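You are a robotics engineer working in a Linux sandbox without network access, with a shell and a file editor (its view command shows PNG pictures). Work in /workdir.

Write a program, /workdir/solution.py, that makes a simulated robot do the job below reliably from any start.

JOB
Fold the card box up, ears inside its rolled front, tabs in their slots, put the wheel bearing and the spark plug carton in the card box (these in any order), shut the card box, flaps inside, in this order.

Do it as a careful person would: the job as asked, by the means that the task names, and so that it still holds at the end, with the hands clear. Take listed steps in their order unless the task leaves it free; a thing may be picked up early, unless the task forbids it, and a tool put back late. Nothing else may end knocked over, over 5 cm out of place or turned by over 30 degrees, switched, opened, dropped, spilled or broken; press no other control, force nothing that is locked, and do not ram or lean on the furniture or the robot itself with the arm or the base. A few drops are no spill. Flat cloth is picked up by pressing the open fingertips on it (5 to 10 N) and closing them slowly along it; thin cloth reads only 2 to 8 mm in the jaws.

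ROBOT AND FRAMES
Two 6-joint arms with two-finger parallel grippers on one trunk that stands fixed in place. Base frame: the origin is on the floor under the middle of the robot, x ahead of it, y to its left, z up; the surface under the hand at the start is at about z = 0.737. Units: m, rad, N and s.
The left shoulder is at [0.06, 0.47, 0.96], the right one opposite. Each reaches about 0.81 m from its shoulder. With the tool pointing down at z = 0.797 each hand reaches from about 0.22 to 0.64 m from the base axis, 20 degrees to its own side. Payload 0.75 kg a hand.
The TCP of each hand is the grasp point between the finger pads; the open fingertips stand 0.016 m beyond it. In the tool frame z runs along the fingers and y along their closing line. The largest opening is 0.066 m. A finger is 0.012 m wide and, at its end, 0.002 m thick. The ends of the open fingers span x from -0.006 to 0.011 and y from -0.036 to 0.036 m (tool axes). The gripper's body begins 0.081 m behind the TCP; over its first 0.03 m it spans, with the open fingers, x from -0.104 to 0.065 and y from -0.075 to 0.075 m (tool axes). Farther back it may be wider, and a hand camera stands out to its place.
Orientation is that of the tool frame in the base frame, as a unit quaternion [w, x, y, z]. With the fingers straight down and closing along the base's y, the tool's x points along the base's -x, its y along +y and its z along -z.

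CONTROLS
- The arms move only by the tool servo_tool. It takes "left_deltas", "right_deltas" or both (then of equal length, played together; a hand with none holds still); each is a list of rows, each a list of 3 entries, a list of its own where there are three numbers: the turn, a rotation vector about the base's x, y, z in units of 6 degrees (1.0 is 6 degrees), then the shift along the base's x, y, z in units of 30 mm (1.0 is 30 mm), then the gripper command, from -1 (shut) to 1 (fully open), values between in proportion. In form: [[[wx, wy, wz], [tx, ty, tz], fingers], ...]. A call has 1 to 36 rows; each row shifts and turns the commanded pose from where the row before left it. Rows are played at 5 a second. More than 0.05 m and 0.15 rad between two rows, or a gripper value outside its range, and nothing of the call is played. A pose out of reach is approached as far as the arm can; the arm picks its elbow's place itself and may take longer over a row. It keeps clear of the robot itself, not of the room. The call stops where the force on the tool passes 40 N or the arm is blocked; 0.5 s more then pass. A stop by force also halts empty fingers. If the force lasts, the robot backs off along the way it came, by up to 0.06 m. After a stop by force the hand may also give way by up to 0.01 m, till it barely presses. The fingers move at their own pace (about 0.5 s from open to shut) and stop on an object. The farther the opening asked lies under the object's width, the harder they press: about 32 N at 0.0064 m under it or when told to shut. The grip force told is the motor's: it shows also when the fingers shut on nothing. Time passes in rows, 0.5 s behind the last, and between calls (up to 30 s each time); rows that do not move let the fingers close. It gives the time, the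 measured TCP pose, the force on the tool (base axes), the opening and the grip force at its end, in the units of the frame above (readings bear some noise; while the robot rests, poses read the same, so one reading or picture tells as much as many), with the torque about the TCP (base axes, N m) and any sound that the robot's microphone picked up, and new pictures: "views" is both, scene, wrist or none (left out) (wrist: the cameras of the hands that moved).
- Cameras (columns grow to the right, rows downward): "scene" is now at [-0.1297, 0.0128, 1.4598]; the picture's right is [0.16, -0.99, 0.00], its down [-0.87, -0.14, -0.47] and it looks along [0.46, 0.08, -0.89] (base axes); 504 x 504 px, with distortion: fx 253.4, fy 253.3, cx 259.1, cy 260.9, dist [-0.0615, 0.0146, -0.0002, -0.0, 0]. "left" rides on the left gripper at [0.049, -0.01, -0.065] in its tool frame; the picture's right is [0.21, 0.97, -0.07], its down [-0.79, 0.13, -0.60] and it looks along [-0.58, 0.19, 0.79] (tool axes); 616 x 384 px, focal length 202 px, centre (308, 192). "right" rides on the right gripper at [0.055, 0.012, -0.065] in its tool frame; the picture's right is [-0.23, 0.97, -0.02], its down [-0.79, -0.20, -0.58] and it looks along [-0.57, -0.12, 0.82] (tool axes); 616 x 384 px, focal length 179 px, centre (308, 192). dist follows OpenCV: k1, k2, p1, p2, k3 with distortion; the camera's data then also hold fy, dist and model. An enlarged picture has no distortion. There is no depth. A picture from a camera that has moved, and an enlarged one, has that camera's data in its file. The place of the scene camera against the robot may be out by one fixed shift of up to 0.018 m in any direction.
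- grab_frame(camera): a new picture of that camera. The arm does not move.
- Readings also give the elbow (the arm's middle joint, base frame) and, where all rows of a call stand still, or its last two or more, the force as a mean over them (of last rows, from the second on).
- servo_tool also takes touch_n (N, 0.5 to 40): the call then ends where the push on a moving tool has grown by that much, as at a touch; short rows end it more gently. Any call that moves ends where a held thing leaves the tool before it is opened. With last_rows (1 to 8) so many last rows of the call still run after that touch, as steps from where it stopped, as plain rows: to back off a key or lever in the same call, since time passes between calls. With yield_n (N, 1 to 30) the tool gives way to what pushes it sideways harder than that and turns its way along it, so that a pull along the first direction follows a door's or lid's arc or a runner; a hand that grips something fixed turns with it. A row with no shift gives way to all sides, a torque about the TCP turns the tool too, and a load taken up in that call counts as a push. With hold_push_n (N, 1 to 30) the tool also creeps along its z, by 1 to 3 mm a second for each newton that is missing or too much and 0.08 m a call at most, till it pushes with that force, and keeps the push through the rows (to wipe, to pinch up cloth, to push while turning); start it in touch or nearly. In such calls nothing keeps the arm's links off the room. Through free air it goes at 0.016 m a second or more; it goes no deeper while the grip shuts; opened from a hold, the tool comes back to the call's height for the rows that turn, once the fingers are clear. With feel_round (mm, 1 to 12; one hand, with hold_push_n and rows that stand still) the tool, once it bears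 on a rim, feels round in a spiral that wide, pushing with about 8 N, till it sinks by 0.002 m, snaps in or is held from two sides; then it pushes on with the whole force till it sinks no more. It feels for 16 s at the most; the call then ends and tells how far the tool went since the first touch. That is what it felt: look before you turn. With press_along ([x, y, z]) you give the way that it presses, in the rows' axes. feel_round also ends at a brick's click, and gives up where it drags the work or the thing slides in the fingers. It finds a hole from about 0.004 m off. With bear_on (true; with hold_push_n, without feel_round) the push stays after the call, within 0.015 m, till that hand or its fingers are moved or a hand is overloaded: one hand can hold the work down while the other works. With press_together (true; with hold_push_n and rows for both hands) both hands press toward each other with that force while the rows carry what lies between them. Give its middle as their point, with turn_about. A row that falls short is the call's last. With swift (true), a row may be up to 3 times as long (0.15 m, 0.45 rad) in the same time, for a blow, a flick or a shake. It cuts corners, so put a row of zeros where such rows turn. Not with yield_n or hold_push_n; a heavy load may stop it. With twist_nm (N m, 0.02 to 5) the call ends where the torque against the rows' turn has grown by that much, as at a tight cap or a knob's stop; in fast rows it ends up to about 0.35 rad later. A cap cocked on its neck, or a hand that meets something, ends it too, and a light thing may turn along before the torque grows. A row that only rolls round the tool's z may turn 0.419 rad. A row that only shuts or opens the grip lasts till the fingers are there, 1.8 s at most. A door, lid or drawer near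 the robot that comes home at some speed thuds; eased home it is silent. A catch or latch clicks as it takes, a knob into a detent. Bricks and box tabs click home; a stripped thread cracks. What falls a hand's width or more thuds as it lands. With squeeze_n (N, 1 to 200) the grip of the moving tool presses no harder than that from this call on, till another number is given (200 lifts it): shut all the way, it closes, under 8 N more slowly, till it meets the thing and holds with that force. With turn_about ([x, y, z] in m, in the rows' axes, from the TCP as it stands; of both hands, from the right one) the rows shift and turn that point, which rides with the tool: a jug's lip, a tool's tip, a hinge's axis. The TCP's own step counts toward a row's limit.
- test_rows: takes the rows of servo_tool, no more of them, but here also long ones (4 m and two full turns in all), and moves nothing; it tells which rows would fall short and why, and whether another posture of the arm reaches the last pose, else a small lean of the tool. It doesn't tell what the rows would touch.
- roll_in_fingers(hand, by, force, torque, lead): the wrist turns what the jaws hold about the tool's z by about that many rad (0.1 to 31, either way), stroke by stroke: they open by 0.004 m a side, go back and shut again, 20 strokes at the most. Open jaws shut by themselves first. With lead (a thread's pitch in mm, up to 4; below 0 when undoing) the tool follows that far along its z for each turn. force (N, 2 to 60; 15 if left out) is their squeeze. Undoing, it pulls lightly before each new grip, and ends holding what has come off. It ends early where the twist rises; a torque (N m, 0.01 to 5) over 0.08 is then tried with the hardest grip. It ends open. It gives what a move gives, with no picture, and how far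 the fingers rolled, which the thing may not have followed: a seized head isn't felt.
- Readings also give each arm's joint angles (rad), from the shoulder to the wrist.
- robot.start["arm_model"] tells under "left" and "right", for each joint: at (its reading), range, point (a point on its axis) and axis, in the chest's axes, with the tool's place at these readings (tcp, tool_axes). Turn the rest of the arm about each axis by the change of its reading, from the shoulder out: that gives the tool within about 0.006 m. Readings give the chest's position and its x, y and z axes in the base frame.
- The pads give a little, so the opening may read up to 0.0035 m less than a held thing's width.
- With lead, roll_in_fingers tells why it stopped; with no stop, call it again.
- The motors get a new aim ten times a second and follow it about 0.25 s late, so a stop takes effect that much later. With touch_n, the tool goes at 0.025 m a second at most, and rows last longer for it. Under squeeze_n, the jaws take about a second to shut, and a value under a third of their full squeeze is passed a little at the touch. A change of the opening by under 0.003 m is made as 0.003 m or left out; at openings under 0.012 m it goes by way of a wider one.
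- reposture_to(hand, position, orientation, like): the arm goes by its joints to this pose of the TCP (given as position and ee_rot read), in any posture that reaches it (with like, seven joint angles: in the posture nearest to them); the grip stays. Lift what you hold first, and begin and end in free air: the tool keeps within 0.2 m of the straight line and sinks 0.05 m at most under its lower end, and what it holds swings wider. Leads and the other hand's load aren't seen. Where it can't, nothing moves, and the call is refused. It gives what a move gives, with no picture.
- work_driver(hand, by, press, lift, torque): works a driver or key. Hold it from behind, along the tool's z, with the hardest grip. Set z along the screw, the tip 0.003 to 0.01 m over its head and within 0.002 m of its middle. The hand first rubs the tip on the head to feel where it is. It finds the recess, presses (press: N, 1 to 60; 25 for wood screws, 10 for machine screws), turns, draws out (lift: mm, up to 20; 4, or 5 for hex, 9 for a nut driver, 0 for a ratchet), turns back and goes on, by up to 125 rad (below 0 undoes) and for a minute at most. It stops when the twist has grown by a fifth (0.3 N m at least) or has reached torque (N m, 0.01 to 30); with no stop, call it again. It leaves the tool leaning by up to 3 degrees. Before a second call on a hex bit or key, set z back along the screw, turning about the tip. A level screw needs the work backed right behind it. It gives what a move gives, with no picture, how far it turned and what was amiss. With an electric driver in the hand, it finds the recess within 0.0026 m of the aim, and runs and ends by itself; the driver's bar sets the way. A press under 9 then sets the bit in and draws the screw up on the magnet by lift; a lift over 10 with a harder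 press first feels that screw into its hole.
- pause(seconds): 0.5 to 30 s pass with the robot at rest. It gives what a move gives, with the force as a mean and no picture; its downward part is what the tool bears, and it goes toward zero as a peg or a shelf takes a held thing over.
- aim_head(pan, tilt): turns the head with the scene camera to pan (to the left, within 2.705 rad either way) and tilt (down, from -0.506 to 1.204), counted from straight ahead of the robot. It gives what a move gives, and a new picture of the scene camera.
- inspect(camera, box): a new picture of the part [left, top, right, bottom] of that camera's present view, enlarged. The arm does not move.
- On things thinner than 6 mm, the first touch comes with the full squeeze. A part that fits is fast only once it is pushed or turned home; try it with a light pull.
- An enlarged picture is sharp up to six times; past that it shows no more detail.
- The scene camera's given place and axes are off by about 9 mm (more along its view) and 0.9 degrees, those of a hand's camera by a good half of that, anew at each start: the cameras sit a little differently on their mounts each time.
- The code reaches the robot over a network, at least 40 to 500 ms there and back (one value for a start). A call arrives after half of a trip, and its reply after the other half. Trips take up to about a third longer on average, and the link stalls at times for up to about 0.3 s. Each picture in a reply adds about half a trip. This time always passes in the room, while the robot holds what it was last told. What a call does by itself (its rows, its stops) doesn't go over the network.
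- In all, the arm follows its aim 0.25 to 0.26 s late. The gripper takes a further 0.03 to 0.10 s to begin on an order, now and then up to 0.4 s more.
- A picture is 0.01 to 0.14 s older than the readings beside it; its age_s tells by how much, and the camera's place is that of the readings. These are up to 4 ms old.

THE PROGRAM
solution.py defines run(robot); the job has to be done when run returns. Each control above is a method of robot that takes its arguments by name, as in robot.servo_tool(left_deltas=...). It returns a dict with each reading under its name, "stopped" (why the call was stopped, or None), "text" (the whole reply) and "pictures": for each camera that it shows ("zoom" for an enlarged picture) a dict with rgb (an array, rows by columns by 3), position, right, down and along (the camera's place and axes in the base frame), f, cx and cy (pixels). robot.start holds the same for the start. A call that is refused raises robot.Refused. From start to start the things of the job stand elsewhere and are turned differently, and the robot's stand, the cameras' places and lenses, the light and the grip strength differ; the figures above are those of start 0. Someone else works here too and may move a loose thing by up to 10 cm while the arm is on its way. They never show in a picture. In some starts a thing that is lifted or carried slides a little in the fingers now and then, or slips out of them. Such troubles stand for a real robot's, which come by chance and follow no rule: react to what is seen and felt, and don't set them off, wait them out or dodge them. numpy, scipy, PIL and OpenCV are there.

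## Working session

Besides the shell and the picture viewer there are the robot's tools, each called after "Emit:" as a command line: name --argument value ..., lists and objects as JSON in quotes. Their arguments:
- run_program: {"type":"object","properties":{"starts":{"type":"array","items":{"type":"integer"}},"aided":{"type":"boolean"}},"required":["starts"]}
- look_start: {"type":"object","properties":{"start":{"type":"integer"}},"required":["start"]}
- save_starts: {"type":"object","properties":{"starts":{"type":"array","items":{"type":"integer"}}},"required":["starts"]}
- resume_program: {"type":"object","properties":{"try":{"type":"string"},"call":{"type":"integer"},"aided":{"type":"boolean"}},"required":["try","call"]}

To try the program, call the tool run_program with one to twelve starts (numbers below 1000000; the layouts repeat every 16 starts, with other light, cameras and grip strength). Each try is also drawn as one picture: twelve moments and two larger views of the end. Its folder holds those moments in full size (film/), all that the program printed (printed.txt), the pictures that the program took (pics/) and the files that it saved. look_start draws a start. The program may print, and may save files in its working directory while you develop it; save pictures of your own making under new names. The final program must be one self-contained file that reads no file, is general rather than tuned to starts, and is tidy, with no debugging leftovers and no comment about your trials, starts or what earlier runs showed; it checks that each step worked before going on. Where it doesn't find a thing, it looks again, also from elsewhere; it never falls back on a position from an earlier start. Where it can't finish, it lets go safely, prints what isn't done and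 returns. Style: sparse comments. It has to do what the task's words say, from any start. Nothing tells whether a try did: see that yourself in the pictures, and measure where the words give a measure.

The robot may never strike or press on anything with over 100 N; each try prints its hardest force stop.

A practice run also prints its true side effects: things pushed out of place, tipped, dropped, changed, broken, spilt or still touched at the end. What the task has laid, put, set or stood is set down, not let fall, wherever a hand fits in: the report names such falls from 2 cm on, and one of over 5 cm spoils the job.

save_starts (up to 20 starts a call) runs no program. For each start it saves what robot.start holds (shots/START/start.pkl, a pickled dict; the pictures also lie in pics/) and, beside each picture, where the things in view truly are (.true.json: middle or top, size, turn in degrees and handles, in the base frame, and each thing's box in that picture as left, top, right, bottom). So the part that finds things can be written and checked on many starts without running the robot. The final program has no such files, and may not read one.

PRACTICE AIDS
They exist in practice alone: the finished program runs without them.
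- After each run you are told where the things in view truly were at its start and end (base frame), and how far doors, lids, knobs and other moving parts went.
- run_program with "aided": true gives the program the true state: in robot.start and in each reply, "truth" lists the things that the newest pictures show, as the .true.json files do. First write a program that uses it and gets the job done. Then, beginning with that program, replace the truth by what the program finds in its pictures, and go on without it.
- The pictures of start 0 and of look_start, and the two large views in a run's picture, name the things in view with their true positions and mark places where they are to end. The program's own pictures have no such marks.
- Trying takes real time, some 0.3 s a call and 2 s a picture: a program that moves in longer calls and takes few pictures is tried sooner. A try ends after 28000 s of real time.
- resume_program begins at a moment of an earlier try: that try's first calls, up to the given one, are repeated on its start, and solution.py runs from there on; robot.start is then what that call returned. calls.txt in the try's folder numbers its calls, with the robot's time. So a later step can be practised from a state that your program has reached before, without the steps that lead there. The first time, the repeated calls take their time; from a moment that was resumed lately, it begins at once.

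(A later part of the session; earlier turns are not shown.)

Emit:
run_program --starts '[47,48,50,52,53,54,56,58,59,60]' --aided true

```text
start 47: the program ran to its end; ended at 1114 s after 520 calls; force stops 0; side effects: none; picture: runs/068_start47/film.png
truly, at the start (base frame, m): card box middle [0.339, 0.115, 0.747], turned 7.0 degrees; wheel bearing middle [0.325, -0.135, 0.755], turned -115.0 degrees; card box inside top [0.339, 0.117, 0.749], turned 7.0 degrees; spark plug carton middle [0.56, -0.093, 0.757], turned -62.0 degrees; card box right back ear middle [0.431, 0.223, 0.747], turned to 0.0 degrees (shut 90.0, open 0.0); card box right lid wing middle [0.409, 0.315, 0.747], turned to 0.0 degrees (shut 90.0, open 0.0); card box back wall middle [0.327, 0.21, 0.747], turned to -0.0 degrees (shut 90.0, open 0.0); card box right side middle [0.444, 0.129, 0.747], turned to -0.0 degrees (shut 90.0, open 0.0); card box lid middle [0.315, 0.3, 0.747], turned to -0.0 degrees (shut 90.0, open 0.0); card box lid flap middle [0.304, 0.385, 0.747], turned to 0.0 degrees (shut 90.0, open 0.0); box leaflet middle [0.704, 0.278, 0.879], turned -81.0 degrees; card box right front ear middle [0.457, 0.032, 0.747], turned to -0.0 degrees (shut 90.0, open 0.0); card box left back ear middle [0.222, 0.196, 0.747], turned to 0.0 degrees (shut 90.0, open 0.0); card box left lid wing middle [0.22, 0.291, 0.747], turned to 0.0 degrees (shut 90.0, open 0.0); card box front wall middle [0.352, 0.02, 0.747], turned to -0.0 degrees (shut 90.0, open 0.0); card box left front ear middle [0.247, 0.005, 0.747], turned to -0.0 degrees (shut 90.0, open 0.0)
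truly, at the end (base frame, m): card box middle [0.385, -0.022, 0.747], turned 1.0 degrees; card box inside top [0.385, -0.021, 0.749], turned 1.0 degrees; spark plug carton middle [0.42, -0.019, 0.76], turned -90.0 degrees; card box wall top middle [0.386, -0.091, 0.796], turned to 81.4 degrees (shut 90.0, open 0.0); card box front wall middle [0.386, -0.094, 0.772], turned to 89.5 degrees (shut 90.0, open 0.0); card box inner wall middle [0.386, -0.087, 0.773], turned to 97.6 degrees (shut 90.0, open 0.0); card box lid flap middle [0.386, -0.083, 0.775], turned to 86.5 degrees (shut 90.0, open 0.0); card box lid middle [0.385, -0.015, 0.795], turned to 93.1 degrees (shut 90.0, open 0.0); card box right lid wing middle [0.46, -0.017, 0.777], turned to 96.2 degrees (shut 90.0, open 0.0); card box right side middle [0.466, -0.021, 0.772], turned to 89.8 degrees (shut 90.0, open 0.0); card box left lid wing middle [0.309, -0.019, 0.777], turned to 94.8 degrees (shut 90.0, open 0.0); card box left side middle [0.303, -0.024, 0.772], turned to 89.6 degrees (shut 90.0, open 0.0); green fuse middle [0.551, -0.284, 0.774], turned -43.0 degrees; blue fuse middle [0.509, -0.328, 0.774], turned -43.0 degrees; card box back wall middle [0.384, 0.05, 0.772], turned to 87.4 degrees (shut 90.0, open 0.0); orange fuse middle [0.593, -0.239, 0.774], turned -43.0 degrees
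truly, parts that move: card box right back ear turns from 90 (shut) to 0 (open) degrees: 0 at the start, -33.7 to 161.6 on the way, 89.4 at the end; card box right lid wing turns from 90 (shut) to 0 (open) degrees: 0 at the start, 0 to 163.3 on the way, 96.2 at the end; card box back wall turns from 90 (shut) to 0 (open) degrees: -0 at the start, -1.9 to 90.7 on the way, 87.4 at the end; card box right side turns from 90 (shut) to 0 (open) degrees: -0 at the start, -0 to 148 on the way, 89.8 at the end; card box lid turns from 90 (shut) to 0 (open) degrees: -0 at the start, -0.1 to 93.1 on the way, 93.1 at the end; card box lid flap turns from 90 (shut) to 0 (open) degrees: 0 at the start, 0 to 103.1 on the way, 86.5 at the end; card box right front ear turns from 90 (shut) to 0 (open) degrees: -0 at the start, -33.8 to 151.5 on the way, 89.6 at the end; card box left back ear turns from 90 (shut) to 0 (open) degrees: 0 at the start, -38.2 to 157 on the way, 89.4 at the end

start 48: the program ran to its end; ended at 1191 s after 525 calls; force stops 0; side effects: none; picture: runs/068_start48/film.png
truly, at the start (base frame, m): card box middle [0.423, 0.147, 0.739], turned 38.0 degrees; wheel bearing middle [0.293, -0.05, 0.746], turned -117.0 degrees; card box inside top [0.422, 0.148, 0.74], turned 38.0 degrees; spark plug carton middle [0.527, -0.036, 0.748], turned 27.0 degrees; card box back wall middle [0.365, 0.222, 0.739], turned to -0.0 degrees (shut 90.0, open 0.0); card box lid middle [0.309, 0.294, 0.739], turned to -0.0 degrees (shut 90.0, open 0.0); card box left back ear middle [0.281, 0.157, 0.739], turned to 0.0 degrees (shut 90.0, open 0.0); card box right back ear middle [0.448, 0.286, 0.739], turned to 0.0 degrees (shut 90.0, open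 0.0); card box left lid wing middle [0.232, 0.238, 0.739], turned to 0.0 degrees (shut 90.0, open 0.0); card box right lid wing middle [0.383, 0.355, 0.739], turned to 0.0 degrees (shut 90.0, open 0.0); card box left side middle [0.34, 0.082, 0.739], turned to -0.0 degrees (shut 90.0, open 0.0); card box right side middle [0.507, 0.211, 0.739], turned to -0.0 degrees (shut 90.0, open 0.0); card box lid flap middle [0.257, 0.362, 0.739], turned to 0.0 degrees (shut 90.0, open 0.0); card box front wall middle [0.482, 0.071, 0.739], turned to -0.0 degrees (shut 90.0, open 0.0); card box left front ear middle [0.399, 0.005, 0.739], turned to -0.0 degrees (shut 90.0, open 0.0); card box wall top middle [0.498, 0.049, 0.739], turned to -0.0 degrees (shut 90.0, open 0.0)
truly, at the end (base frame, m): card box middle [0.383, -0.014, 0.739], turned 1.0 degrees; card box wall top middle [0.385, -0.083, 0.787], turned to 81.3 degrees (shut 90.0, open 0.0); card box front wall middle [0.385, -0.086, 0.763], turned to 89.5 degrees (shut 90.0, open 0.0); card box inner wall middle [0.385, -0.079, 0.764], turned to 97.8 degrees (shut 90.0, open 0.0); card box lid flap middle [0.385, -0.074, 0.765], turned to 86.2 degrees (shut 90.0, open 0.0); card box lid middle [0.383, -0.007, 0.786], turned to 93.5 degrees (shut 90.0, open 0.0); card box right lid wing middle [0.459, -0.008, 0.767], turned to 94.6 degrees (shut 90.0, open 0.0); card box right side middle [0.465, -0.012, 0.763], turned to 89.3 degrees (shut 90.0, open 0.0); card box left lid wing middle [0.308, -0.011, 0.767], turned to 93.7 degrees (shut 90.0, open 0.0); card box left side middle [0.302, -0.016, 0.763], turned to 90.2 degrees (shut 90.0, open 0.0); card box back wall middle [0.382, 0.058, 0.763], turned to 87.5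 degrees (shut 90.0, open 0.0); fuse rack middle [0.574, -0.272, 0.748], turned -94.0 degrees; box leaflet middle [0.692, 0.236, 0.87], turned -75.0 degrees; steel flange middle [0.414, 0.632, 0.775], turned -126.0 degrees; knurled nut middle [0.476, 0.633, 0.772], turned -126.0 degrees
truly, parts that move: card box back wall turns from 90 (shut) to 0 (open) degrees: -0 at the start, -1.4 to 90.7 on the way, 87.5 at the end; card box lid turns from 90 (shut) to 0 (open) degrees: -0 at the start, -0.9 to 93.5 on the way, 93.5 at the end; card box left back ear turns from 90 (shut) to 0 (open) degrees: 0 at the start, -34.8 to 157.4 on the way, 89.4 at the end; card box right back ear turns from 90 (shut) to 0 (open) degrees: 0 at the start, -28.4 to 161 on the way, 89.8 at the end; card box left lid wing turns from 90 (shut) to 0 (open) degrees: 0 at the start, 0 to 158 on the way, 93.7 at the end; card box right lid wing turns from 90 (shut) to 0 (open) degrees: 0 at the start, 0 to 160.5 on the way, 94.6 at the end; card box left side turns from 90 (shut) to 0 (open) degrees: -0 at the start, -0 to 148.2 on the way, 90.2 at the end; card box right side turns from 90 (shut) to 0 (open) degrees: -0 at the start, -0 to 146.8 on the way, 89.3 at the end

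start 50: the program ran to its end; ended at 1194 s after 555 calls; force stops 1, the hardest at 40 N; side effects: none; picture: runs/068_start50/film.png
truly, at the start (base frame, m): card box middle [0.493, 0.07, 0.746], turned -16.0 degrees; wheel bearing middle [0.31, -0.064, 0.754], turned -93.0 degrees; card box inside top [0.494, 0.072, 0.747], turned -16.0 degrees; spark plug carton middle [0.575, -0.124, 0.755], turned 33.0 degrees; card box left side middle [0.392, 0.1, 0.746], turned to -0.0 degrees (shut 90.0, open 0.0); card box left front ear middle [0.365, 0.006, 0.746], turned to -0.0 degrees (shut 90.0, open 0.0); card box left back ear middle [0.418, 0.191, 0.746], turned to 0.0 degrees (shut 90.0, open 0.0); card box front wall middle [0.467, -0.022, 0.746], turned to -0.0 degrees (shut 90.0, open 0.0); card box wall top middle [0.46, -0.048, 0.746], turned to -0.0 degrees (shut 90.0, open 0.0); card box back wall middle [0.52, 0.163, 0.746], turned to -0.0 degrees (shut 90.0, open 0.0); card box inner wall middle [0.452, -0.074, 0.746], turned to 0.0 degrees (shut 90.0, open 0.0); card box left lid wing middle [0.454, 0.279, 0.746], turned to 0.0 degrees (shut 90.0, open 0.0); card box lid middle [0.545, 0.25, 0.746], turned to -0.0 degrees (shut 90.0, open 0.0); card box right side middle [0.595, 0.041, 0.746], turned to -0.0 degrees (shut 90.0, open 0.0); card box right front ear middle [0.568, -0.052, 0.746], turned to -0.0 degrees (shut 90.0, open 0.0); card box right back ear middle [0.621, 0.133, 0.746], turned to 0.0 degrees (shut 90.0, open 0.0)
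truly, at the end (base frame, m): card box middle [0.381, -0.012, 0.746], turned 2.0 degrees; wheel bearing middle [0.36, -0.013, 0.757], turned -93.0 degrees; card box inside top [0.381, -0.011, 0.747], turned 2.0 degrees; spark plug carton middle [0.421, -0.005, 0.758], turned 91.0 degrees; card box wall top middle [0.383, -0.081, 0.795], turned to 81.7 degrees (shut 90.0, open 0.0); card box front wall middle [0.383, -0.084, 0.77], turned to 89.5 degrees (shut 90.0, open 0.0); card box lid flap middle [0.383, -0.072, 0.775], turned to 87.3 degrees (shut 90.0, open 0.0); card box inner wall middle [0.383, -0.077, 0.771], turned to 97.3 degrees (shut 90.0, open 0.0); card box lid middle [0.381, -0.005, 0.794], turned to 92.3 degrees (shut 90.0, open 0.0); card box right lid wing middle [0.456, -0.006, 0.776], turned to 97.6 degrees (shut 90.0, open 0.0); card box right side middle [0.463, -0.01, 0.77], turned to 89.1 degrees (shut 90.0, open 0.0); card box left lid wing middle [0.306, -0.01, 0.776], turned to 95.5 degrees (shut 90.0, open 0.0); card box left side middle [0.3, -0.015, 0.77], turned to 89.8 degrees (shut 90.0, open 0.0); card box back wall middle [0.379, 0.06, 0.77], turned to 87.4 degrees (shut 90.0, open 0.0); card box right back ear middle [0.434, 0.058, 0.77], turned to 89.6 degrees (shut 90.0, open 0.0); card box left back ear middle [0.325, 0.055, 0.77], turned to 89.4 degrees (shut 90.0, open 0.0)
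truly, parts that move: card box left side turns from 90 (shut) to 0 (open) degrees: -0 at the start, -0 to 146.5 on the way, 89.8 at the end; card box left front ear turns from 90 (shut) to 0 (open) degrees: -0 at the start, -27.9 to 151.4 on the way, 89.6 at the end; card box left back ear turns from 90 (shut) to 0 (open) degrees: 0 at the start, -27.9 to 157.3 on the way, 89.4 at the end; card box front wall turns from 90 (shut) to 0 (open) degrees: -0 at the start, -0 to 90.5 on the way, 89.5 at the end; card box wall top turns from 90 (shut) to 0 (open) degrees: -0 at the start, -0.3 to 97.5 on the way, 81.7 at the end; card box back wall turns from 90 (shut) to 0 (open) degrees: -0 at the start, -1.4 to 90.6 on the way, 87.4 at the end; card box inner wall turns from 90 (shut) to 0 (open) degrees: 0 at the start, 0 to 108 on the way, 97.3 at the end; card box left lid wing turns from 90 (shut) to 0 (open) degrees: 0 at the start, 0 to 160.3 on the way, 95.5 at the end

start 52: the program ran to its end; ended at 1258 s after 549 calls; force stops 0; side effects: none; picture: runs/068_start52/film.png
truly, at the start (base frame, m): card box middle [0.429, 0.053, 0.75], turned 9.0 degrees; wheel bearing middle [0.288, -0.159, 0.758], turned -100.0 degrees; card box inside top [0.429, 0.055, 0.752], turned 9.0 degrees; spark plug carton middle [0.452, -0.195, 0.759], turned -25.0 degrees; card box left back ear middle [0.31, 0.13, 0.75], turned to 0.0 degrees (shut 90.0, open 0.0); card box left side middle [0.325, 0.036, 0.75], turned to -0.0 degrees (shut 90.0, open 0.0); card box back wall middle [0.414, 0.148, 0.75], turned to -0.0 degrees (shut 90.0, open 0.0); card box left front ear middle [0.341, -0.06, 0.75], turned to -0.0 degrees (shut 90.0, open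 0.0); card box left lid wing middle [0.305, 0.225, 0.75], turned to 0.0 degrees (shut 90.0, open 0.0); card box inner wall middle [0.453, -0.095, 0.75], turned to 0.0 degrees (shut 90.0, open 0.0); card box lid middle [0.399, 0.237, 0.75], turned to -0.0 degrees (shut 90.0, open 0.0); card box wall top middle [0.449, -0.068, 0.75], turned to -0.0 degrees (shut 90.0, open 0.0); card box front wall middle [0.444, -0.041, 0.75], turned to -0.0 degrees (shut 90.0, open 0.0); card box right back ear middle [0.518, 0.164, 0.75], turned to 0.0 degrees (shut 90.0, open 0.0); card box right side middle [0.533, 0.07, 0.75], turned to -0.0 degrees (shut 90.0, open 0.0); card box right lid wing middle [0.492, 0.256, 0.75], turned to 0.0 degrees (shut 90.0, open 0.0)
truly, at the end (base frame, m): card box middle [0.389, -0.005, 0.75], turned -4.0 degrees; card box inside top [0.39, -0.003, 0.752], turned -4.0 degrees; spark plug carton middle [0.432, -0.001, 0.762], turned 86.0 degrees; card box wall top middle [0.385, -0.073, 0.799], turned to 80.2 degrees (shut 90.0, open 0.0); card box front wall middle [0.385, -0.076, 0.774], turned to 89.5 degrees (shut 90.0, open 0.0); card box inner wall middle [0.385, -0.069, 0.776], turned to 98.9 degrees (shut 90.0, open 0.0); card box lid flap middle [0.386, -0.065, 0.777], turned to 86.6 degrees (shut 90.0, open 0.0); card box lid middle [0.39, 0.003, 0.798], turned to 93.1 degrees (shut 90.0, open 0.0); card box right lid wing middle [0.465, -0.005, 0.78], turned to 96.4 degrees (shut 90.0, open 0.0); card box right side middle [0.471, -0.01, 0.774], turned to 89.4 degrees (shut 90.0, open 0.0); card box left lid wing middle [0.314, 0.004, 0.779], turned to 93.4 degrees (shut 90.0, open 0.0); card box left side middle [0.308, 0.001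, 0.774], turned to 89.4 degrees (shut 90.0, open 0.0); card box back wall middle [0.394, 0.068, 0.774], turned to 87.4 degrees (shut 90.0, open 0.0); card box right back ear middle [0.448, 0.06, 0.774], turned to 89.6 degrees (shut 90.0, open 0.0); card box left back ear middle [0.339, 0.067, 0.774], turned to 89.7 degrees (shut 90.0, open 0.0); blue fuse middle [0.473, -0.405, 0.777], turned -82.0 degrees
truly, parts that move: card box left back ear turns from 90 (shut) to 0 (open) degrees: 0 at the start, -27.8 to 156.7 on the way, 89.7 at the end; card box left side turns from 90 (shut) to 0 (open) degrees: -0 at the start, -0 to 146.1 on the way, 89.4 at the end; card box back wall turns from 90 (shut) to 0 (open) degrees: -0 at the start, -2.1 to 90.7 on the way, 87.4 at the end; card box left front ear turns from 90 (shut) to 0 (open) degrees: -0 at the start, -27.8 to 153.3 on the way, 89.6 at the end; card box left lid wing turns from 90 (shut) to 0 (open) degrees: 0 at the start, 0 to 157.3 on the way, 93.4 at the end; card box inner wall turns from 90 (shut) to 0 (open) degrees: 0 at the start, 0 to 108.2 on the way, 98.9 at the end; card box lid turns from 90 (shut) to 0 (open) degrees: -0 at the start, -0.2 to 93.1 on the way, 93.1 at the end; card box wall top turns from 90 (shut) to 0 (open) degrees: -0 at the start, -0.2 to 97.8 on the way, 80.2 at the end

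start 53: the program ran to its end; ended at 1256 s after 586 calls; force stops 0; side effects: none; picture: runs/068_start53/film.png
truly, at the start (base frame, m): card box middle [0.428, 0.062, 0.747], turned 28.0 degrees; wheel bearing middle [0.309, -0.174, 0.754], turned 20.0 degrees; card box inside top [0.428, 0.063, 0.748], turned 28.0 degrees; spark plug carton middle [0.507, -0.183, 0.757], turned -19.0 degrees; card box left back ear middle [0.29, 0.095, 0.747], turned to 0.0 degrees (shut 90.0, open 0.0); card box back wall middle [0.383, 0.146, 0.747], turned to -0.0 degrees (shut 90.0, open 0.0); card box left side middle [0.336, 0.011, 0.747], turned to -0.0 degrees (shut 90.0, open 0.0); card box left front ear middle [0.382, -0.074, 0.747], turned to -0.0 degrees (shut 90.0, open 0.0); card box left lid wing middle [0.255, 0.182, 0.747], turned to 0.0 degrees (shut 90.0, open 0.0); card box lid middle [0.34, 0.225, 0.747], turned to -0.0 degrees (shut 90.0, open 0.0); blue fuse middle [0.586, -0.331, 0.771], turned -113.0 degrees; red fuse middle [0.569, -0.371, 0.771], turned -113.0 degrees; card box right back ear middle [0.476, 0.195, 0.747], turned to 0.0 degrees (shut 90.0, open 0.0); card box inner wall middle [0.5, -0.07, 0.747], turned to 0.0 degrees (shut 90.0, open 0.0); card box front wall middle [0.474, -0.023, 0.747], turned to -0.0 degrees (shut 90.0, open 0.0); card box right side middle [0.521, 0.112, 0.747], turned to -0.0 degrees (shut 90.0, open 0.0)
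truly, at the end (base frame, m): card box middle [0.381, -0.01, 0.747], turned 3.0 degrees; card box inside top [0.381, -0.008, 0.748], turned 3.0 degrees; spark plug carton middle [0.419, -0.005, 0.76], turned 93.0 degrees; card box wall top middle [0.384, -0.078, 0.796], turned to 80.0 degrees (shut 90.0, open 0.0); card box front wall middle [0.385, -0.081, 0.771], turned to 89.5 degrees (shut 90.0, open 0.0); card box inner wall middle [0.384, -0.074, 0.772], turned to 99.1 degrees (shut 90.0, open 0.0); card box lid flap middle [0.384, -0.07, 0.774], turned to 86.5 degrees (shut 90.0, open 0.0); card box lid middle [0.381, -0.003, 0.794], turned to 93.2 degrees (shut 90.0, open 0.0); card box right lid wing middle [0.456, -0.002, 0.776], turned to 95.8 degrees (shut 90.0, open 0.0); card box right side middle [0.463, -0.006, 0.771], turned to 89.3 degrees (shut 90.0, open 0.0); card box left lid wing middle [0.306, -0.009, 0.776], turned to 95.0 degrees (shut 90.0, open 0.0); card box left side middle [0.3, -0.013, 0.771], turned to 89.9 degrees (shut 90.0, open 0.0); card box back wall middle [0.378, 0.063, 0.771], turned to 87.4 degrees (shut 90.0, open 0.0); card box right back ear middle [0.433, 0.061, 0.771], turned to 89.7 degrees (shut 90.0, open 0.0); card box left back ear middle [0.324, 0.056, 0.771], turned to 89.4 degrees (shut 90.0, open 0.0); blue fuse middle [0.586, -0.331, 0.771], turned -113.0 degrees
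truly, parts that move: card box left back ear turns from 90 (shut) to 0 (open) degrees: 0 at the start, -37.2 to 157.9 on the way, 89.4 at the end; card box back wall turns from 90 (shut) to 0 (open) degrees: -0 at the start, -1.8 to 90.7 on the way, 87.4 at the end; card box left side turns from 90 (shut) to 0 (open) degrees: -0 at the start, -0 to 148.8 on the way, 89.9 at the end; card box left front ear turns from 90 (shut) to 0 (open) degrees: -0 at the start, -37.3 to 151.3 on the way, 89.6 at the end; card box left lid wing turns from 90 (shut) to 0 (open) degrees: 0 at the start, 0 to 159.6 on the way, 95 at the end; card box lid turns from 90 (shut) to 0 (open) degrees: -0 at the start, -0.1 to 93.2 on the way, 93.2 at the end; card box right back ear turns from 90 (shut) to 0 (open) degrees: 0 at the start, -25.1 to 160.8 on the way, 89.7 at the end; card box inner wall turns from 90 (shut) to 0 (open) degrees: 0 at the start, 0 to 109.3 on the way, 99.1 at the end

start 54: the program ran to its end; ended at 1253 s after 588 calls; force stops 1, the hardest at 50 N; side effects: none; picture: runs/068_start54/film.png
truly, at the start (base frame, m): card box middle [0.383, 0.074, 0.749], turned -29.0 degrees; wheel bearing middle [0.314, -0.143, 0.757], turned 21.0 degrees; card box inside top [0.384, 0.075, 0.75], turned -29.0 degrees; spark plug carton middle [0.451, -0.157, 0.758], turned 18.0 degrees; card box left side middle [0.29, 0.125, 0.749], turned to -0.0 degrees (shut 90.0, open 0.0); card box left back ear middle [0.337, 0.208, 0.749], turned to 0.0 degrees (shut 90.0, open 0.0); card box right front ear middle [0.428, -0.062, 0.749], turned to -0.0 degrees (shut 90.0, open 0.0); card box inner wall middle [0.31, -0.057, 0.749], turned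 to 0.0 degrees (shut 90.0, open 0.0); blue fuse middle [0.532, -0.29, 0.776], turned -92.0 degrees; card box back wall middle [0.429, 0.158, 0.749], turned to -0.0 degrees (shut 90.0, open 0.0); card box wall top middle [0.323, -0.034, 0.749], turned to -0.0 degrees (shut 90.0, open 0.0); card box left front ear middle [0.243, 0.04, 0.749], turned to -0.0 degrees (shut 90.0, open 0.0); card box front wall middle [0.336, -0.01, 0.749], turned to -0.0 degrees (shut 90.0, open 0.0); red fuse middle [0.531, -0.337, 0.776], turned -92.0 degrees; card box left lid wing middle [0.391, 0.286, 0.749], turned to 0.0 degrees (shut 90.0, open 0.0); card box lid middle [0.473, 0.237, 0.749], turned to -0.0 degrees (shut 90.0, open 0.0)
truly, at the end (base frame, m): card box middle [0.39, -0.014, 0.749], turned -1.0 degrees; card box inside top [0.39, -0.012, 0.75], turned -1.0 degrees; spark plug carton middle [0.429, -0.01, 0.761], turned 89.0 degrees; card box wall top middle [0.389, -0.083, 0.798], turned to 81.6 degrees (shut 90.0, open 0.0); card box front wall middle [0.389, -0.086, 0.773], turned to 89.5 degrees (shut 90.0, open 0.0); card box inner wall middle [0.389, -0.079, 0.774], turned to 97.4 degrees (shut 90.0, open 0.0); card box lid flap middle [0.389, -0.074, 0.773], turned to 85.4 degrees (shut 90.0, open 0.0); card box lid middle [0.39, -0.007, 0.795], turned to 94.3 degrees (shut 90.0, open 0.0); card box right lid wing middle [0.464, -0.01, 0.777], turned to 98.6 degrees (shut 90.0, open 0.0); card box right side middle [0.472, -0.015, 0.773], turned to 89.8 degrees (shut 90.0, open 0.0); blue fuse middle [0.532, -0.29, 0.776], turned -92.0 degrees; card box left lid wing middle [0.315, -0.008, 0.777], turned to 95.9 degrees (shut 90.0, open 0.0); card box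 left side middle [0.309, -0.013, 0.773], turned to 90.0 degrees (shut 90.0, open 0.0); card box back wall middle [0.391, 0.059, 0.773], turned to 87.5 degrees (shut 90.0, open 0.0); red fuse middle [0.531, -0.337, 0.776], turned -92.0 degrees; card box right back ear middle [0.445, 0.054, 0.773], turned to 89.4 degrees (shut 90.0, open 0.0)
truly, parts that move: card box left side turns from 90 (shut) to 0 (open) degrees: -0 at the start, -0 to 147.1 on the way, 90 at the end; card box left back ear turns from 90 (shut) to 0 (open) degrees: 0 at the start, -29.9 to 159 on the way, 89.4 at the end; card box right front ear turns from 90 (shut) to 0 (open) degrees: -0 at the start, -32 to 152.6 on the way, 89.6 at the end; card box inner wall turns from 90 (shut) to 0 (open) degrees: 0 at the start, 0 to 109.2 on the way, 97.4 at the end; card box back wall turns from 90 (shut) to 0 (open) degrees: -0 at the start, -1.5 to 90.7 on the way, 87.5 at the end; card box wall top turns from 90 (shut) to 0 (open) degrees: -0 at the start, -0.2 to 97.7 on the way, 81.6 at the end; card box left front ear turns from 90 (shut) to 0 (open) degrees: -0 at the start, -30 to 152.8 on the way, 89.6 at the end; card box front wall turns from 90 (shut) to 0 (open) degrees: -0 at the start, -0 to 90.5 on the way, 89.5 at the end

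start 56: the program ran to its end; ended at 1202 s after 519 calls; force stops 0; side effects: none; picture: runs/068_start56/film.png
truly, at the start (base frame, m): card box middle [0.319, 0.039, 0.746], turned 19.0 degrees; wheel bearing middle [0.279, -0.16, 0.754], turned -93.0 degrees; card box inside top [0.318, 0.04, 0.748], turned 19.0 degrees; spark plug carton middle [0.557, -0.161, 0.757], turned -172.0 degrees; card box inner wall middle [0.368, -0.103, 0.746], turned to 0.0 degrees (shut 90.0, open 0.0); card box wall top middle [0.359, -0.078, 0.746], turned to -0.0 degrees (shut 90.0, open 0.0); card box front wall middle [0.35, -0.052, 0.746], turned to -0.0 degrees (shut 90.0, open 0.0); card box left front ear middle [0.251, -0.088, 0.746], turned to -0.0 degrees (shut 90.0, open 0.0); orange fuse middle [0.502, -0.349, 0.771], turned -55.0 degrees; green fuse middle [0.456, -0.381, 0.771], turned -55.0 degrees; card box right front ear middle [0.45, -0.019, 0.746], turned to -0.0 degrees (shut 90.0, open 0.0); card box back wall middle [0.288, 0.129, 0.746], turned to -0.0 degrees (shut 90.0, open 0.0); yellow fuse middle [0.549, -0.317, 0.771], turned -55.0 degrees; card box right back ear middle [0.388, 0.163, 0.746], turned to 0.0 degrees (shut 90.0, open 0.0); card box right side middle [0.419, 0.073, 0.746], turned to -0.0 degrees (shut 90.0, open 0.0); blue fuse middle [0.41, -0.413, 0.771], turned -55.0 degrees
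truly, at the end (base frame, m): card box middle [0.386, -0.018, 0.746], turned 4.0 degrees; spark plug carton middle [0.428, -0.01, 0.76], turned -85.0 degrees; card box wall top middle [0.391, -0.087, 0.795], turned to 79.6 degrees (shut 90.0, open 0.0); card box front wall middle [0.391, -0.09, 0.77], turned to 89.5 degrees (shut 90.0, open 0.0); card box inner wall middle [0.391, -0.083, 0.772], turned to 99.4 degrees (shut 90.0, open 0.0); card box lid flap middle [0.391, -0.078, 0.772], turned to 86.1 degrees (shut 90.0, open 0.0); card box lid middle [0.386, -0.011, 0.793], turned to 93.6 degrees (shut 90.0, open 0.0); card box right lid wing middle [0.461, -0.009, 0.775], turned to 95.9 degrees (shut 90.0, open 0.0); card box right side middle [0.468, -0.012, 0.77], turned to 89.3 degrees (shut 90.0, open 0.0); card box left lid wing middle [0.311, -0.019, 0.775], turned to 97.0 degrees (shut 90.0, open 0.0); card box left side middle [0.305, -0.024, 0.77], turned to 89.4 degrees (shut 90.0, open 0.0); orange fuse middle [0.502, -0.349, 0.771], turned -55.0 degrees; card box back wall middle [0.381, 0.054, 0.77], turned to 87.5 degrees (shut 90.0, open 0.0); green fuse middle [0.456, -0.381, 0.771], turned -55.0 degrees; card box left back ear middle [0.327, 0.046, 0.771], turned to 89.4 degrees (shut 90.0, open 0.0); fuse rack middle [0.491, -0.383, 0.755], turned -55.0 degrees
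truly, parts that move: card box inner wall turns from 90 (shut) to 0 (open) degrees: 0 at the start, 0 to 109.8 on the way, 99.4 at the end; card box wall top turns from 90 (shut) to 0 (open) degrees: -0 at the start, -0.2 to 97.8 on the way, 79.6 at the end; card box front wall turns from 90 (shut) to 0 (open) degrees: -0 at the start, -0 to 90.5 on the way, 89.5 at the end; card box left front ear turns from 90 (shut) to 0 (open) degrees: -0 at the start, -32.2 to 150.9 on the way, 89.6 at the end; card box right front ear turns from 90 (shut) to 0 (open) degrees: -0 at the start, -23.9 to 151.1 on the way, 89.6 at the end; card box back wall turns from 90 (shut) to 0 (open) degrees: -0 at the start, -1.7 to 90.7 on the way, 87.5 at the end; card box right back ear turns from 90 (shut) to 0 (open) degrees: 0 at the start, -23.9 to 160.9 on the way, 89.8 at the end; card box right side turns from 90 (shut) to 0 (open) degrees: -0 at the start, -0 to 144.7 on the way, 89.3 at the end

start 58: the program ran to its end; ended at 1167 s after 524 calls; force stops 0; side effects: none; picture: runs/068_start58/film.png
truly, at the start (base frame, m): card box middle [0.408, 0.125, 0.747], turned 23.0 degrees; wheel bearing middle [0.334, -0.075, 0.754], turned -46.0 degrees; card box inside top [0.407, 0.127, 0.748], turned 23.0 degrees; spark plug carton middle [0.487, -0.104, 0.757], turned -8.0 degrees; card box left front ear middle [0.348, -0.005, 0.747], turned to -0.0 degrees (shut 90.0, open 0.0); card box inner wall middle [0.465, -0.013, 0.747], turned to 0.0 degrees (shut 90.0, open 0.0); card box wall top middle [0.455, 0.012, 0.747], turned to -0.0 degrees (shut 90.0, open 0.0); card box front wall middle [0.445, 0.037, 0.747], turned to -0.0 degrees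 (shut 90.0, open 0.0); card box left back ear middle [0.274, 0.173, 0.747], turned to 0.0 degrees (shut 90.0, open 0.0); card box left side middle [0.31, 0.085, 0.747], turned to -0.0 degrees (shut 90.0, open 0.0); card box back wall middle [0.371, 0.214, 0.747], turned to -0.0 degrees (shut 90.0, open 0.0); card box left lid wing middle [0.247, 0.264, 0.747], turned to 0.0 degrees (shut 90.0, open 0.0); card box lid middle [0.336, 0.297, 0.747], turned to -0.0 degrees (shut 90.0, open 0.0); card box right back ear middle [0.469, 0.254, 0.747], turned to 0.0 degrees (shut 90.0, open 0.0); blue fuse middle [0.489, -0.317, 0.773], turned -69.0 degrees; card box right front ear middle [0.543, 0.076, 0.747], turned to -0.0 degrees (shut 90.0, open 0.0)
truly, at the end (base frame, m): card box middle [0.386, -0.016, 0.747], turned -2.0 degrees; card box inside top [0.386, -0.015, 0.748], turned -2.0 degrees; card box wall top middle [0.384, -0.085, 0.795], turned to 80.6 degrees (shut 90.0, open 0.0); card box front wall middle [0.384, -0.088, 0.771], turned to 89.5 degrees (shut 90.0, open 0.0); card box inner wall middle [0.384, -0.081, 0.772], turned to 98.5 degrees (shut 90.0, open 0.0); card box lid flap middle [0.384, -0.077, 0.772], turned to 85.9 degrees (shut 90.0, open 0.0); card box lid middle [0.387, -0.009, 0.793], turned to 93.8 degrees (shut 90.0, open 0.0); card box right lid wing middle [0.462, -0.015, 0.775], turned to 95.0 degrees (shut 90.0, open 0.0); card box right side middle [0.468, -0.019, 0.771], turned to 89.4 degrees (shut 90.0, open 0.0); blue fuse middle [0.489, -0.317, 0.773], turned -69.0 degrees; card box left lid wing middle [0.311, -0.009, 0.775], turned to 93.6 degrees (shut 90.0, open 0.0); card box left side middle [0.305, -0.013, 0.771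], turned to 90.1 degrees (shut 90.0, open 0.0); green fuse middle [0.546, -0.296, 0.773], turned -69.0 degrees; card box back wall middle [0.389, 0.056, 0.771], turned to 87.5 degrees (shut 90.0, open 0.0); card box right back ear middle [0.444, 0.05, 0.771], turned to 89.6 degrees (shut 90.0, open 0.0); card box left back ear middle [0.335, 0.054, 0.771], turned to 89.5 degrees (shut 90.0, open 0.0)
truly, parts that move: card box left front ear turns from 90 (shut) to 0 (open) degrees: -0 at the start, -25.8 to 150.5 on the way, 89.6 at the end; card box inner wall turns from 90 (shut) to 0 (open) degrees: 0 at the start, 0 to 108.2 on the way, 98.5 at the end; card box wall top turns from 90 (shut) to 0 (open) degrees: -0 at the start, -0.2 to 97.6 on the way, 80.6 at the end; card box front wall turns from 90 (shut) to 0 (open) degrees: -0 at the start, -0 to 90.6 on the way, 89.5 at the end; card box left back ear turns from 90 (shut) to 0 (open) degrees: 0 at the start, -25.7 to 157.8 on the way, 89.5 at the end; card box left side turns from 90 (shut) to 0 (open) degrees: -0 at the start, -0 to 145.3 on the way, 90.1 at the end; card box back wall turns from 90 (shut) to 0 (open) degrees: -0 at the start, -1.5 to 90.7 on the way, 87.5 at the end; card box left lid wing turns from 90 (shut) to 0 (open) degrees: 0 at the start, 0 to 158 on the way, 93.6 at the end

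start 59: the program ran to its end; ended at 1178 s after 533 calls; force stops 0; side effects: none; picture: runs/068_start59/film.png
truly, at the start (base frame, m): card box middle [0.344, 0.068, 0.741], turned 2.0 degrees; wheel bearing middle [0.358, -0.134, 0.748], turned 15.0 degrees; card box inside top [0.344, 0.07, 0.742], turned 2.0 degrees; spark plug carton middle [0.492, -0.079, 0.75], turned 16.0 degrees; card box inner wall middle [0.349, -0.082, 0.741], turned to 0.0 degrees (shut 90.0, open 0.0); card box wall top middle [0.348, -0.055, 0.741], turned to -0.0 degrees (shut 90.0, open 0.0); card box front wall middle [0.347, -0.028, 0.741], turned to -0.0 degrees (shut 90.0, open 0.0); card box left front ear middle [0.242, -0.033, 0.741], turned to -0.0 degrees (shut 90.0, open 0.0); blue fuse middle [0.474, -0.276, 0.767], turned -86.0 degrees; card box right front ear middle [0.452, -0.026, 0.741], turned to -0.0 degrees (shut 90.0, open 0.0); card box back wall middle [0.341, 0.164, 0.741], turned to -0.0 degrees (shut 90.0, open 0.0); card box left back ear middle [0.236, 0.16, 0.741], turned to 0.0 degrees (shut 90.0, open 0.0); card box left side middle [0.238, 0.065, 0.741], turned to -0.0 degrees (shut 90.0, open 0.0); red fuse middle [0.478, -0.323, 0.767], turned -86.0 degrees; card box right back ear middle [0.447, 0.166, 0.741], turned to 0.0 degrees (shut 90.0, open 0.0); green fuse middle [0.536, -0.272, 0.767], turned -86.0 degrees
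truly, at the end (base frame, m): card box middle [0.385, -0.013, 0.741], turned 2.0 degrees; card box inside top [0.385, -0.011, 0.742], turned 2.0 degrees; spark plug carton middle [0.422, -0.007, 0.753], turned 92.0 degrees; card box wall top middle [0.387, -0.081, 0.789], turned to 81.6 degrees (shut 90.0, open 0.0); card box front wall middle [0.387, -0.085, 0.765], turned to 89.5 degrees (shut 90.0, open 0.0); card box inner wall middle [0.387, -0.078, 0.766], turned to 97.4 degrees (shut 90.0, open 0.0); card box lid flap middle [0.387, -0.073, 0.767], turned to 86.1 degrees (shut 90.0, open 0.0); blue fuse middle [0.474, -0.276, 0.767], turned -86.0 degrees; card box lid middle [0.385, -0.006, 0.787], turned to 93.6 degrees (shut 90.0, open 0.0); green fuse middle [0.536, -0.272, 0.767], turned -86.0 degrees; card box right lid wing middle [0.46, -0.006, 0.769], turned to 95.1 degrees (shut 90.0, open 0.0); red fuse middle [0.478, -0.323, 0.767], turned -86.0 degrees; card box right side middle [0.467, -0.01, 0.765], turned to 89.6 degrees (shut 90.0, open 0.0); card box left lid wing middle [0.309, -0.011, 0.769], turned to 92.8 degrees (shut 90.0, open 0.0); card box left side middle [0.304, -0.015, 0.765], turned to 89.9 degrees (shut 90.0, open 0.0); card box back wall middle [0.383, 0.06, 0.765], turned to 87.4 degrees (shut 90.0, open 0.0)
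truly, parts that move: card box inner wall turns from 90 (shut) to 0 (open) degrees: 0 at the start, 0 to 109 on the way, 97.4 at the end; card box wall top turns from 90 (shut) to 0 (open) degrees: -0 at the start, -0.3 to 98 on the way, 81.6 at the end; card box front wall turns from 90 (shut) to 0 (open) degrees: -0 at the start, -0 to 90.5 on the way, 89.5 at the end; card box left front ear turns from 90 (shut) to 0 (open) degrees: -0 at the start, -28.4 to 152.6 on the way, 89.6 at the end; card box right front ear turns from 90 (shut) to 0 (open) degrees: -0 at the start, -27.9 to 150.1 on the way, 89.6 at the end; card box back wall turns from 90 (shut) to 0 (open) degrees: -0 at the start, -1.2 to 90.7 on the way, 87.4 at the end; card box left back ear turns from 90 (shut) to 0 (open) degrees: 0 at the start, -28.4 to 156.4 on the way, 89.4 at the end; card box left side turns from 90 (shut) to 0 (open) degrees: -0 at the start, -0 to 146.8 on the way, 89.9 at the end

start 60: the program ran to its end; ended at 1180 s after 540 calls; force stops 0; side effects: none; picture: runs/068_start60/film.png
truly, at the start (base frame, m): card box middle [0.394, 0.09, 0.749], turned -7.0 degrees; wheel bearing middle [0.288, -0.126, 0.756], turned -68.0 degrees; card box inside top [0.395, 0.092, 0.751], turned -7.0 degrees; spark plug carton middle [0.56, -0.132, 0.758], turned -9.0 degrees; card box inner wall middle [0.375, -0.059, 0.749], turned to 0.0 degrees (shut 90.0, open 0.0); card box wall top middle [0.379, -0.032, 0.749], turned to -0.0 degrees (shut 90.0, open 0.0); card box front wall middle [0.382, -0.005, 0.749], turned to -0.0 degrees (shut 90.0, open 0.0); card box right front ear middle [0.487, -0.02, 0.749], turned to -0.0 degrees (shut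 90.0, open 0.0); card box left side middle [0.29, 0.104, 0.749], turned to -0.0 degrees (shut 90.0, open 0.0); card box left front ear middle [0.277, 0.007, 0.749], turned to -0.0 degrees (shut 90.0, open 0.0); card box left back ear middle [0.302, 0.198, 0.749], turned to 0.0 degrees (shut 90.0, open 0.0); blue fuse middle [0.556, -0.364, 0.774], turned -82.0 degrees; card box back wall middle [0.407, 0.185, 0.749], turned to -0.0 degrees (shut 90.0, open 0.0); red fuse middle [0.562, -0.407, 0.774], turned -82.0 degrees; green fuse middle [0.613, -0.356, 0.774], turned -82.0 degrees; card box left lid wing middle [0.324, 0.29, 0.749], turned to 0.0 degrees (shut 90.0, open 0.0)
truly, at the end (base frame, m): card box middle [0.384, -0.022, 0.749], turned 1.0 degrees; card box inside top [0.384, -0.02, 0.751], turned 1.0 degrees; spark plug carton middle [0.424, -0.017, 0.761], turned 91.0 degrees; card box wall top middle [0.385, -0.091, 0.798], turned to 80.2 degrees (shut 90.0, open 0.0); card box front wall middle [0.385, -0.094, 0.774], turned to 89.5 degrees (shut 90.0, open 0.0); card box inner wall middle [0.385, -0.087, 0.775], turned to 98.8 degrees (shut 90.0, open 0.0); card box lid flap middle [0.385, -0.082, 0.772], turned to 85.2 degrees (shut 90.0, open 0.0); card box lid middle [0.384, -0.015, 0.795], turned to 94.6 degrees (shut 90.0, open 0.0); card box right lid wing middle [0.458, -0.017, 0.777], turned to 99.3 degrees (shut 90.0, open 0.0); card box right side middle [0.466, -0.021, 0.774], turned to 89.6 degrees (shut 90.0, open 0.0); card box left lid wing middle [0.309, -0.018, 0.776], turned to 96.8 degrees (shut 90.0, open 0.0); card box left side middle [0.302, -0.023, 0.774], turned to 89.5 degrees (shut 90.0, open 0.0); card box back wall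 middle [0.383, 0.05, 0.774], turned to 87.8 degrees (shut 90.0, open 0.0); card box right back ear middle [0.438, 0.047, 0.774], turned to 90.2 degrees (shut 90.0, open 0.0); card box left back ear middle [0.329, 0.046, 0.774], turned to 89.4 degrees (shut 90.0, open 0.0); blue fuse middle [0.556, -0.364, 0.774], turned -82.0 degrees
truly, parts that move: card box inner wall turns from 90 (shut) to 0 (open) degrees: 0 at the start, 0 to 109.4 on the way, 98.8 at the end; card box wall top turns from 90 (shut) to 0 (open) degrees: -0 at the start, -0.3 to 97.7 on the way, 80.2 at the end; card box front wall turns from 90 (shut) to 0 (open) degrees: -0 at the start, -0.1 to 90.5 on the way, 89.5 at the end; card box right front ear turns from 90 (shut) to 0 (open) degrees: -0 at the start, -45.3 to 153 on the way, 89.6 at the end; card box left side turns from 90 (shut) to 0 (open) degrees: -0 at the start, -0 to 148.2 on the way, 89.5 at the end; card box left front ear turns from 90 (shut) to 0 (open) degrees: -0 at the start, -34.8 to 152.2 on the way, 89.6 at the end; card box left back ear turns from 90 (shut) to 0 (open) degrees: 0 at the start, -34.8 to 157.7 on the way, 89.4 at the end; card box back wall turns from 90 (shut) to 0 (open) degrees: -0 at the start, -1.6 to 90.7 on the way, 87.8 at the end
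```

```bash
cd /workdir && ./ss 68
```

```text
== 068_start47 04_23:48 grip[27] fS=5 fS=12 fS=87 nS=13 nS=87 fFE=93 nFE=89 WT=8 FW=39 [285]note clicks 2 0 4; nBE=92 fBE=95 nW=13 fW=13 FL=14 nW=93 fW=94 FL=54 BW=11 BW=46 grip[476] grip[489] [513]note tucked 105 94 87; LID=93
== 068_start48 04_23:48 grip[27] grip[41] fS=9 fS=86 nS=13 nS=86 fFE=93 nFE=87 WT=14 FW=37 [289]note clicks 2 0 4; nBE=94 fBE=95 nW=15 fW=14 FL=13 nW=93 fW=93 FL=55 BW=10 BW=42 grip[481] grip[494] [518]note tucked 105 95 87; LID=94
== 068_start50 04_23:48 [24]trouble Moving the bearing again: the bearing has moved.; grip[35] fS=11 fS=83 nS=11 nS=85 fFE=85 [223]trouble Bending a crease again: stopped in row 18 right hand: the force on the tool passed its limit at 40 N.; nFE=33 nFE=89 WT=12 FW=37 [305]note clicks 2 0 4; nBE=95 fBE=100 nW=14 fW=12 FL=13 nW=94 fW=95 FL=54 BW=10 BW=42 grip[499] grip[512] [548]note tucked 105 92 87; LID=90
== 068_start52 04_23:48 grip[28] fS=2 fS=11 fS=88 nS=13 nS=85 fFE=87 nFE=87 WT=10 FW=39 [307]note clicks 2 0 12; nBE=94 fBE=95 nW=14 fW=15 FL=15 nW=92 fW=94 FL=53 BW=10 BW=46 [495]trouble Moving the bearing again: the bearing has moved.; grip[505] grip[518] [542]note tucked 105 93 87; LID=92
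== 068_start53 04_23:48 grip[27] fS=5 fS=12 fS=85 nS=13 nS=86 fFE=93 nFE=88 [285]trouble Bending a crease again: stopped in row 9 left hand: the held thing left the tool.; WT=0 WT=11 FW=37 [349]note clicks 2 0 8; nBE=94 fBE=94 nW=14 fW=14 FL=14 nW=94 fW=93 FL=55 BW=12 BW=47 grip[541] grip[554] [579]note tucked 105 93 87; LID=93
== 068_start54 04_23:48 grip[27] grip[41] fS=10 fS=86 nS=13 nS=86 fFE=85 nFE=84 WT=11 FW=36 [290]note clicks 2 0 4; nBE=95 fBE=96 [345]trouble Bending a crease again: stopped in row 20 left hand: the force on the tool passed its limit at 50 N.; nW=8 nW=14 fW=8 fW=14 FL=15 nW=95 fW=96 FL=55 BW=9 BW=46 grip[544] grip[557] [581]note tucked 105 95 87; LID=94
== 068_start56 04_23:48 grip[27] fS=11 fS=84 nS=12 nS=85 fFE=85 nFE=87 WT=14 FW=37 [280]note clicks 2 0 8; nBE=95 fBE=95 nW=14 fW=15 FL=13 nW=96 fW=93 FL=55 BW=12 BW=41 grip[475] grip[488] [512]note tucked 105 93 87; LID=91
== 068_start58 04_23:48 grip[27] grip[41] fS=9 fS=85 nS=12 nS=85 fFE=86 nFE=87 WT=12 FW=37 [290]note clicks 2 0 4; nBE=94 fBE=95 nW=15 fW=14 FL=15 nW=93 fW=93 FL=53 BW=11 BW=45 grip[480] grip[493] [517]note tucked 105 96 87; LID=94
== 068_start59 04_23:48 grip[27] grip[41] fS=5 fS=12 fS=85 nS=12 nS=86 fFE=84 nFE=84 WT=11 FW=37 [298]note clicks 2 0 4; nBE=94 fBE=96 nW=11 fW=10 FL=13 nW=92 fW=93 FL=53 BW=11 BW=43 grip[489] grip[502] [526]note tucked 105 94 87; LID=93
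== 068_start60 04_23:48 grip[27] fS=4 fS=12 fS=88 nS=13 nS=86 fFE=86 nFE=87 WT=12 FW=38 [302]note clicks 2 0 8; nBE=94 fBE=95 nW=14 fW=13 FL=15 nW=95 fW=97 FL=55 BW=11 BW=44 grip[495] grip[508] [533]note tucked 105 95 87; LID=92
0.58 0.59 0.61 0.63 0.64
```

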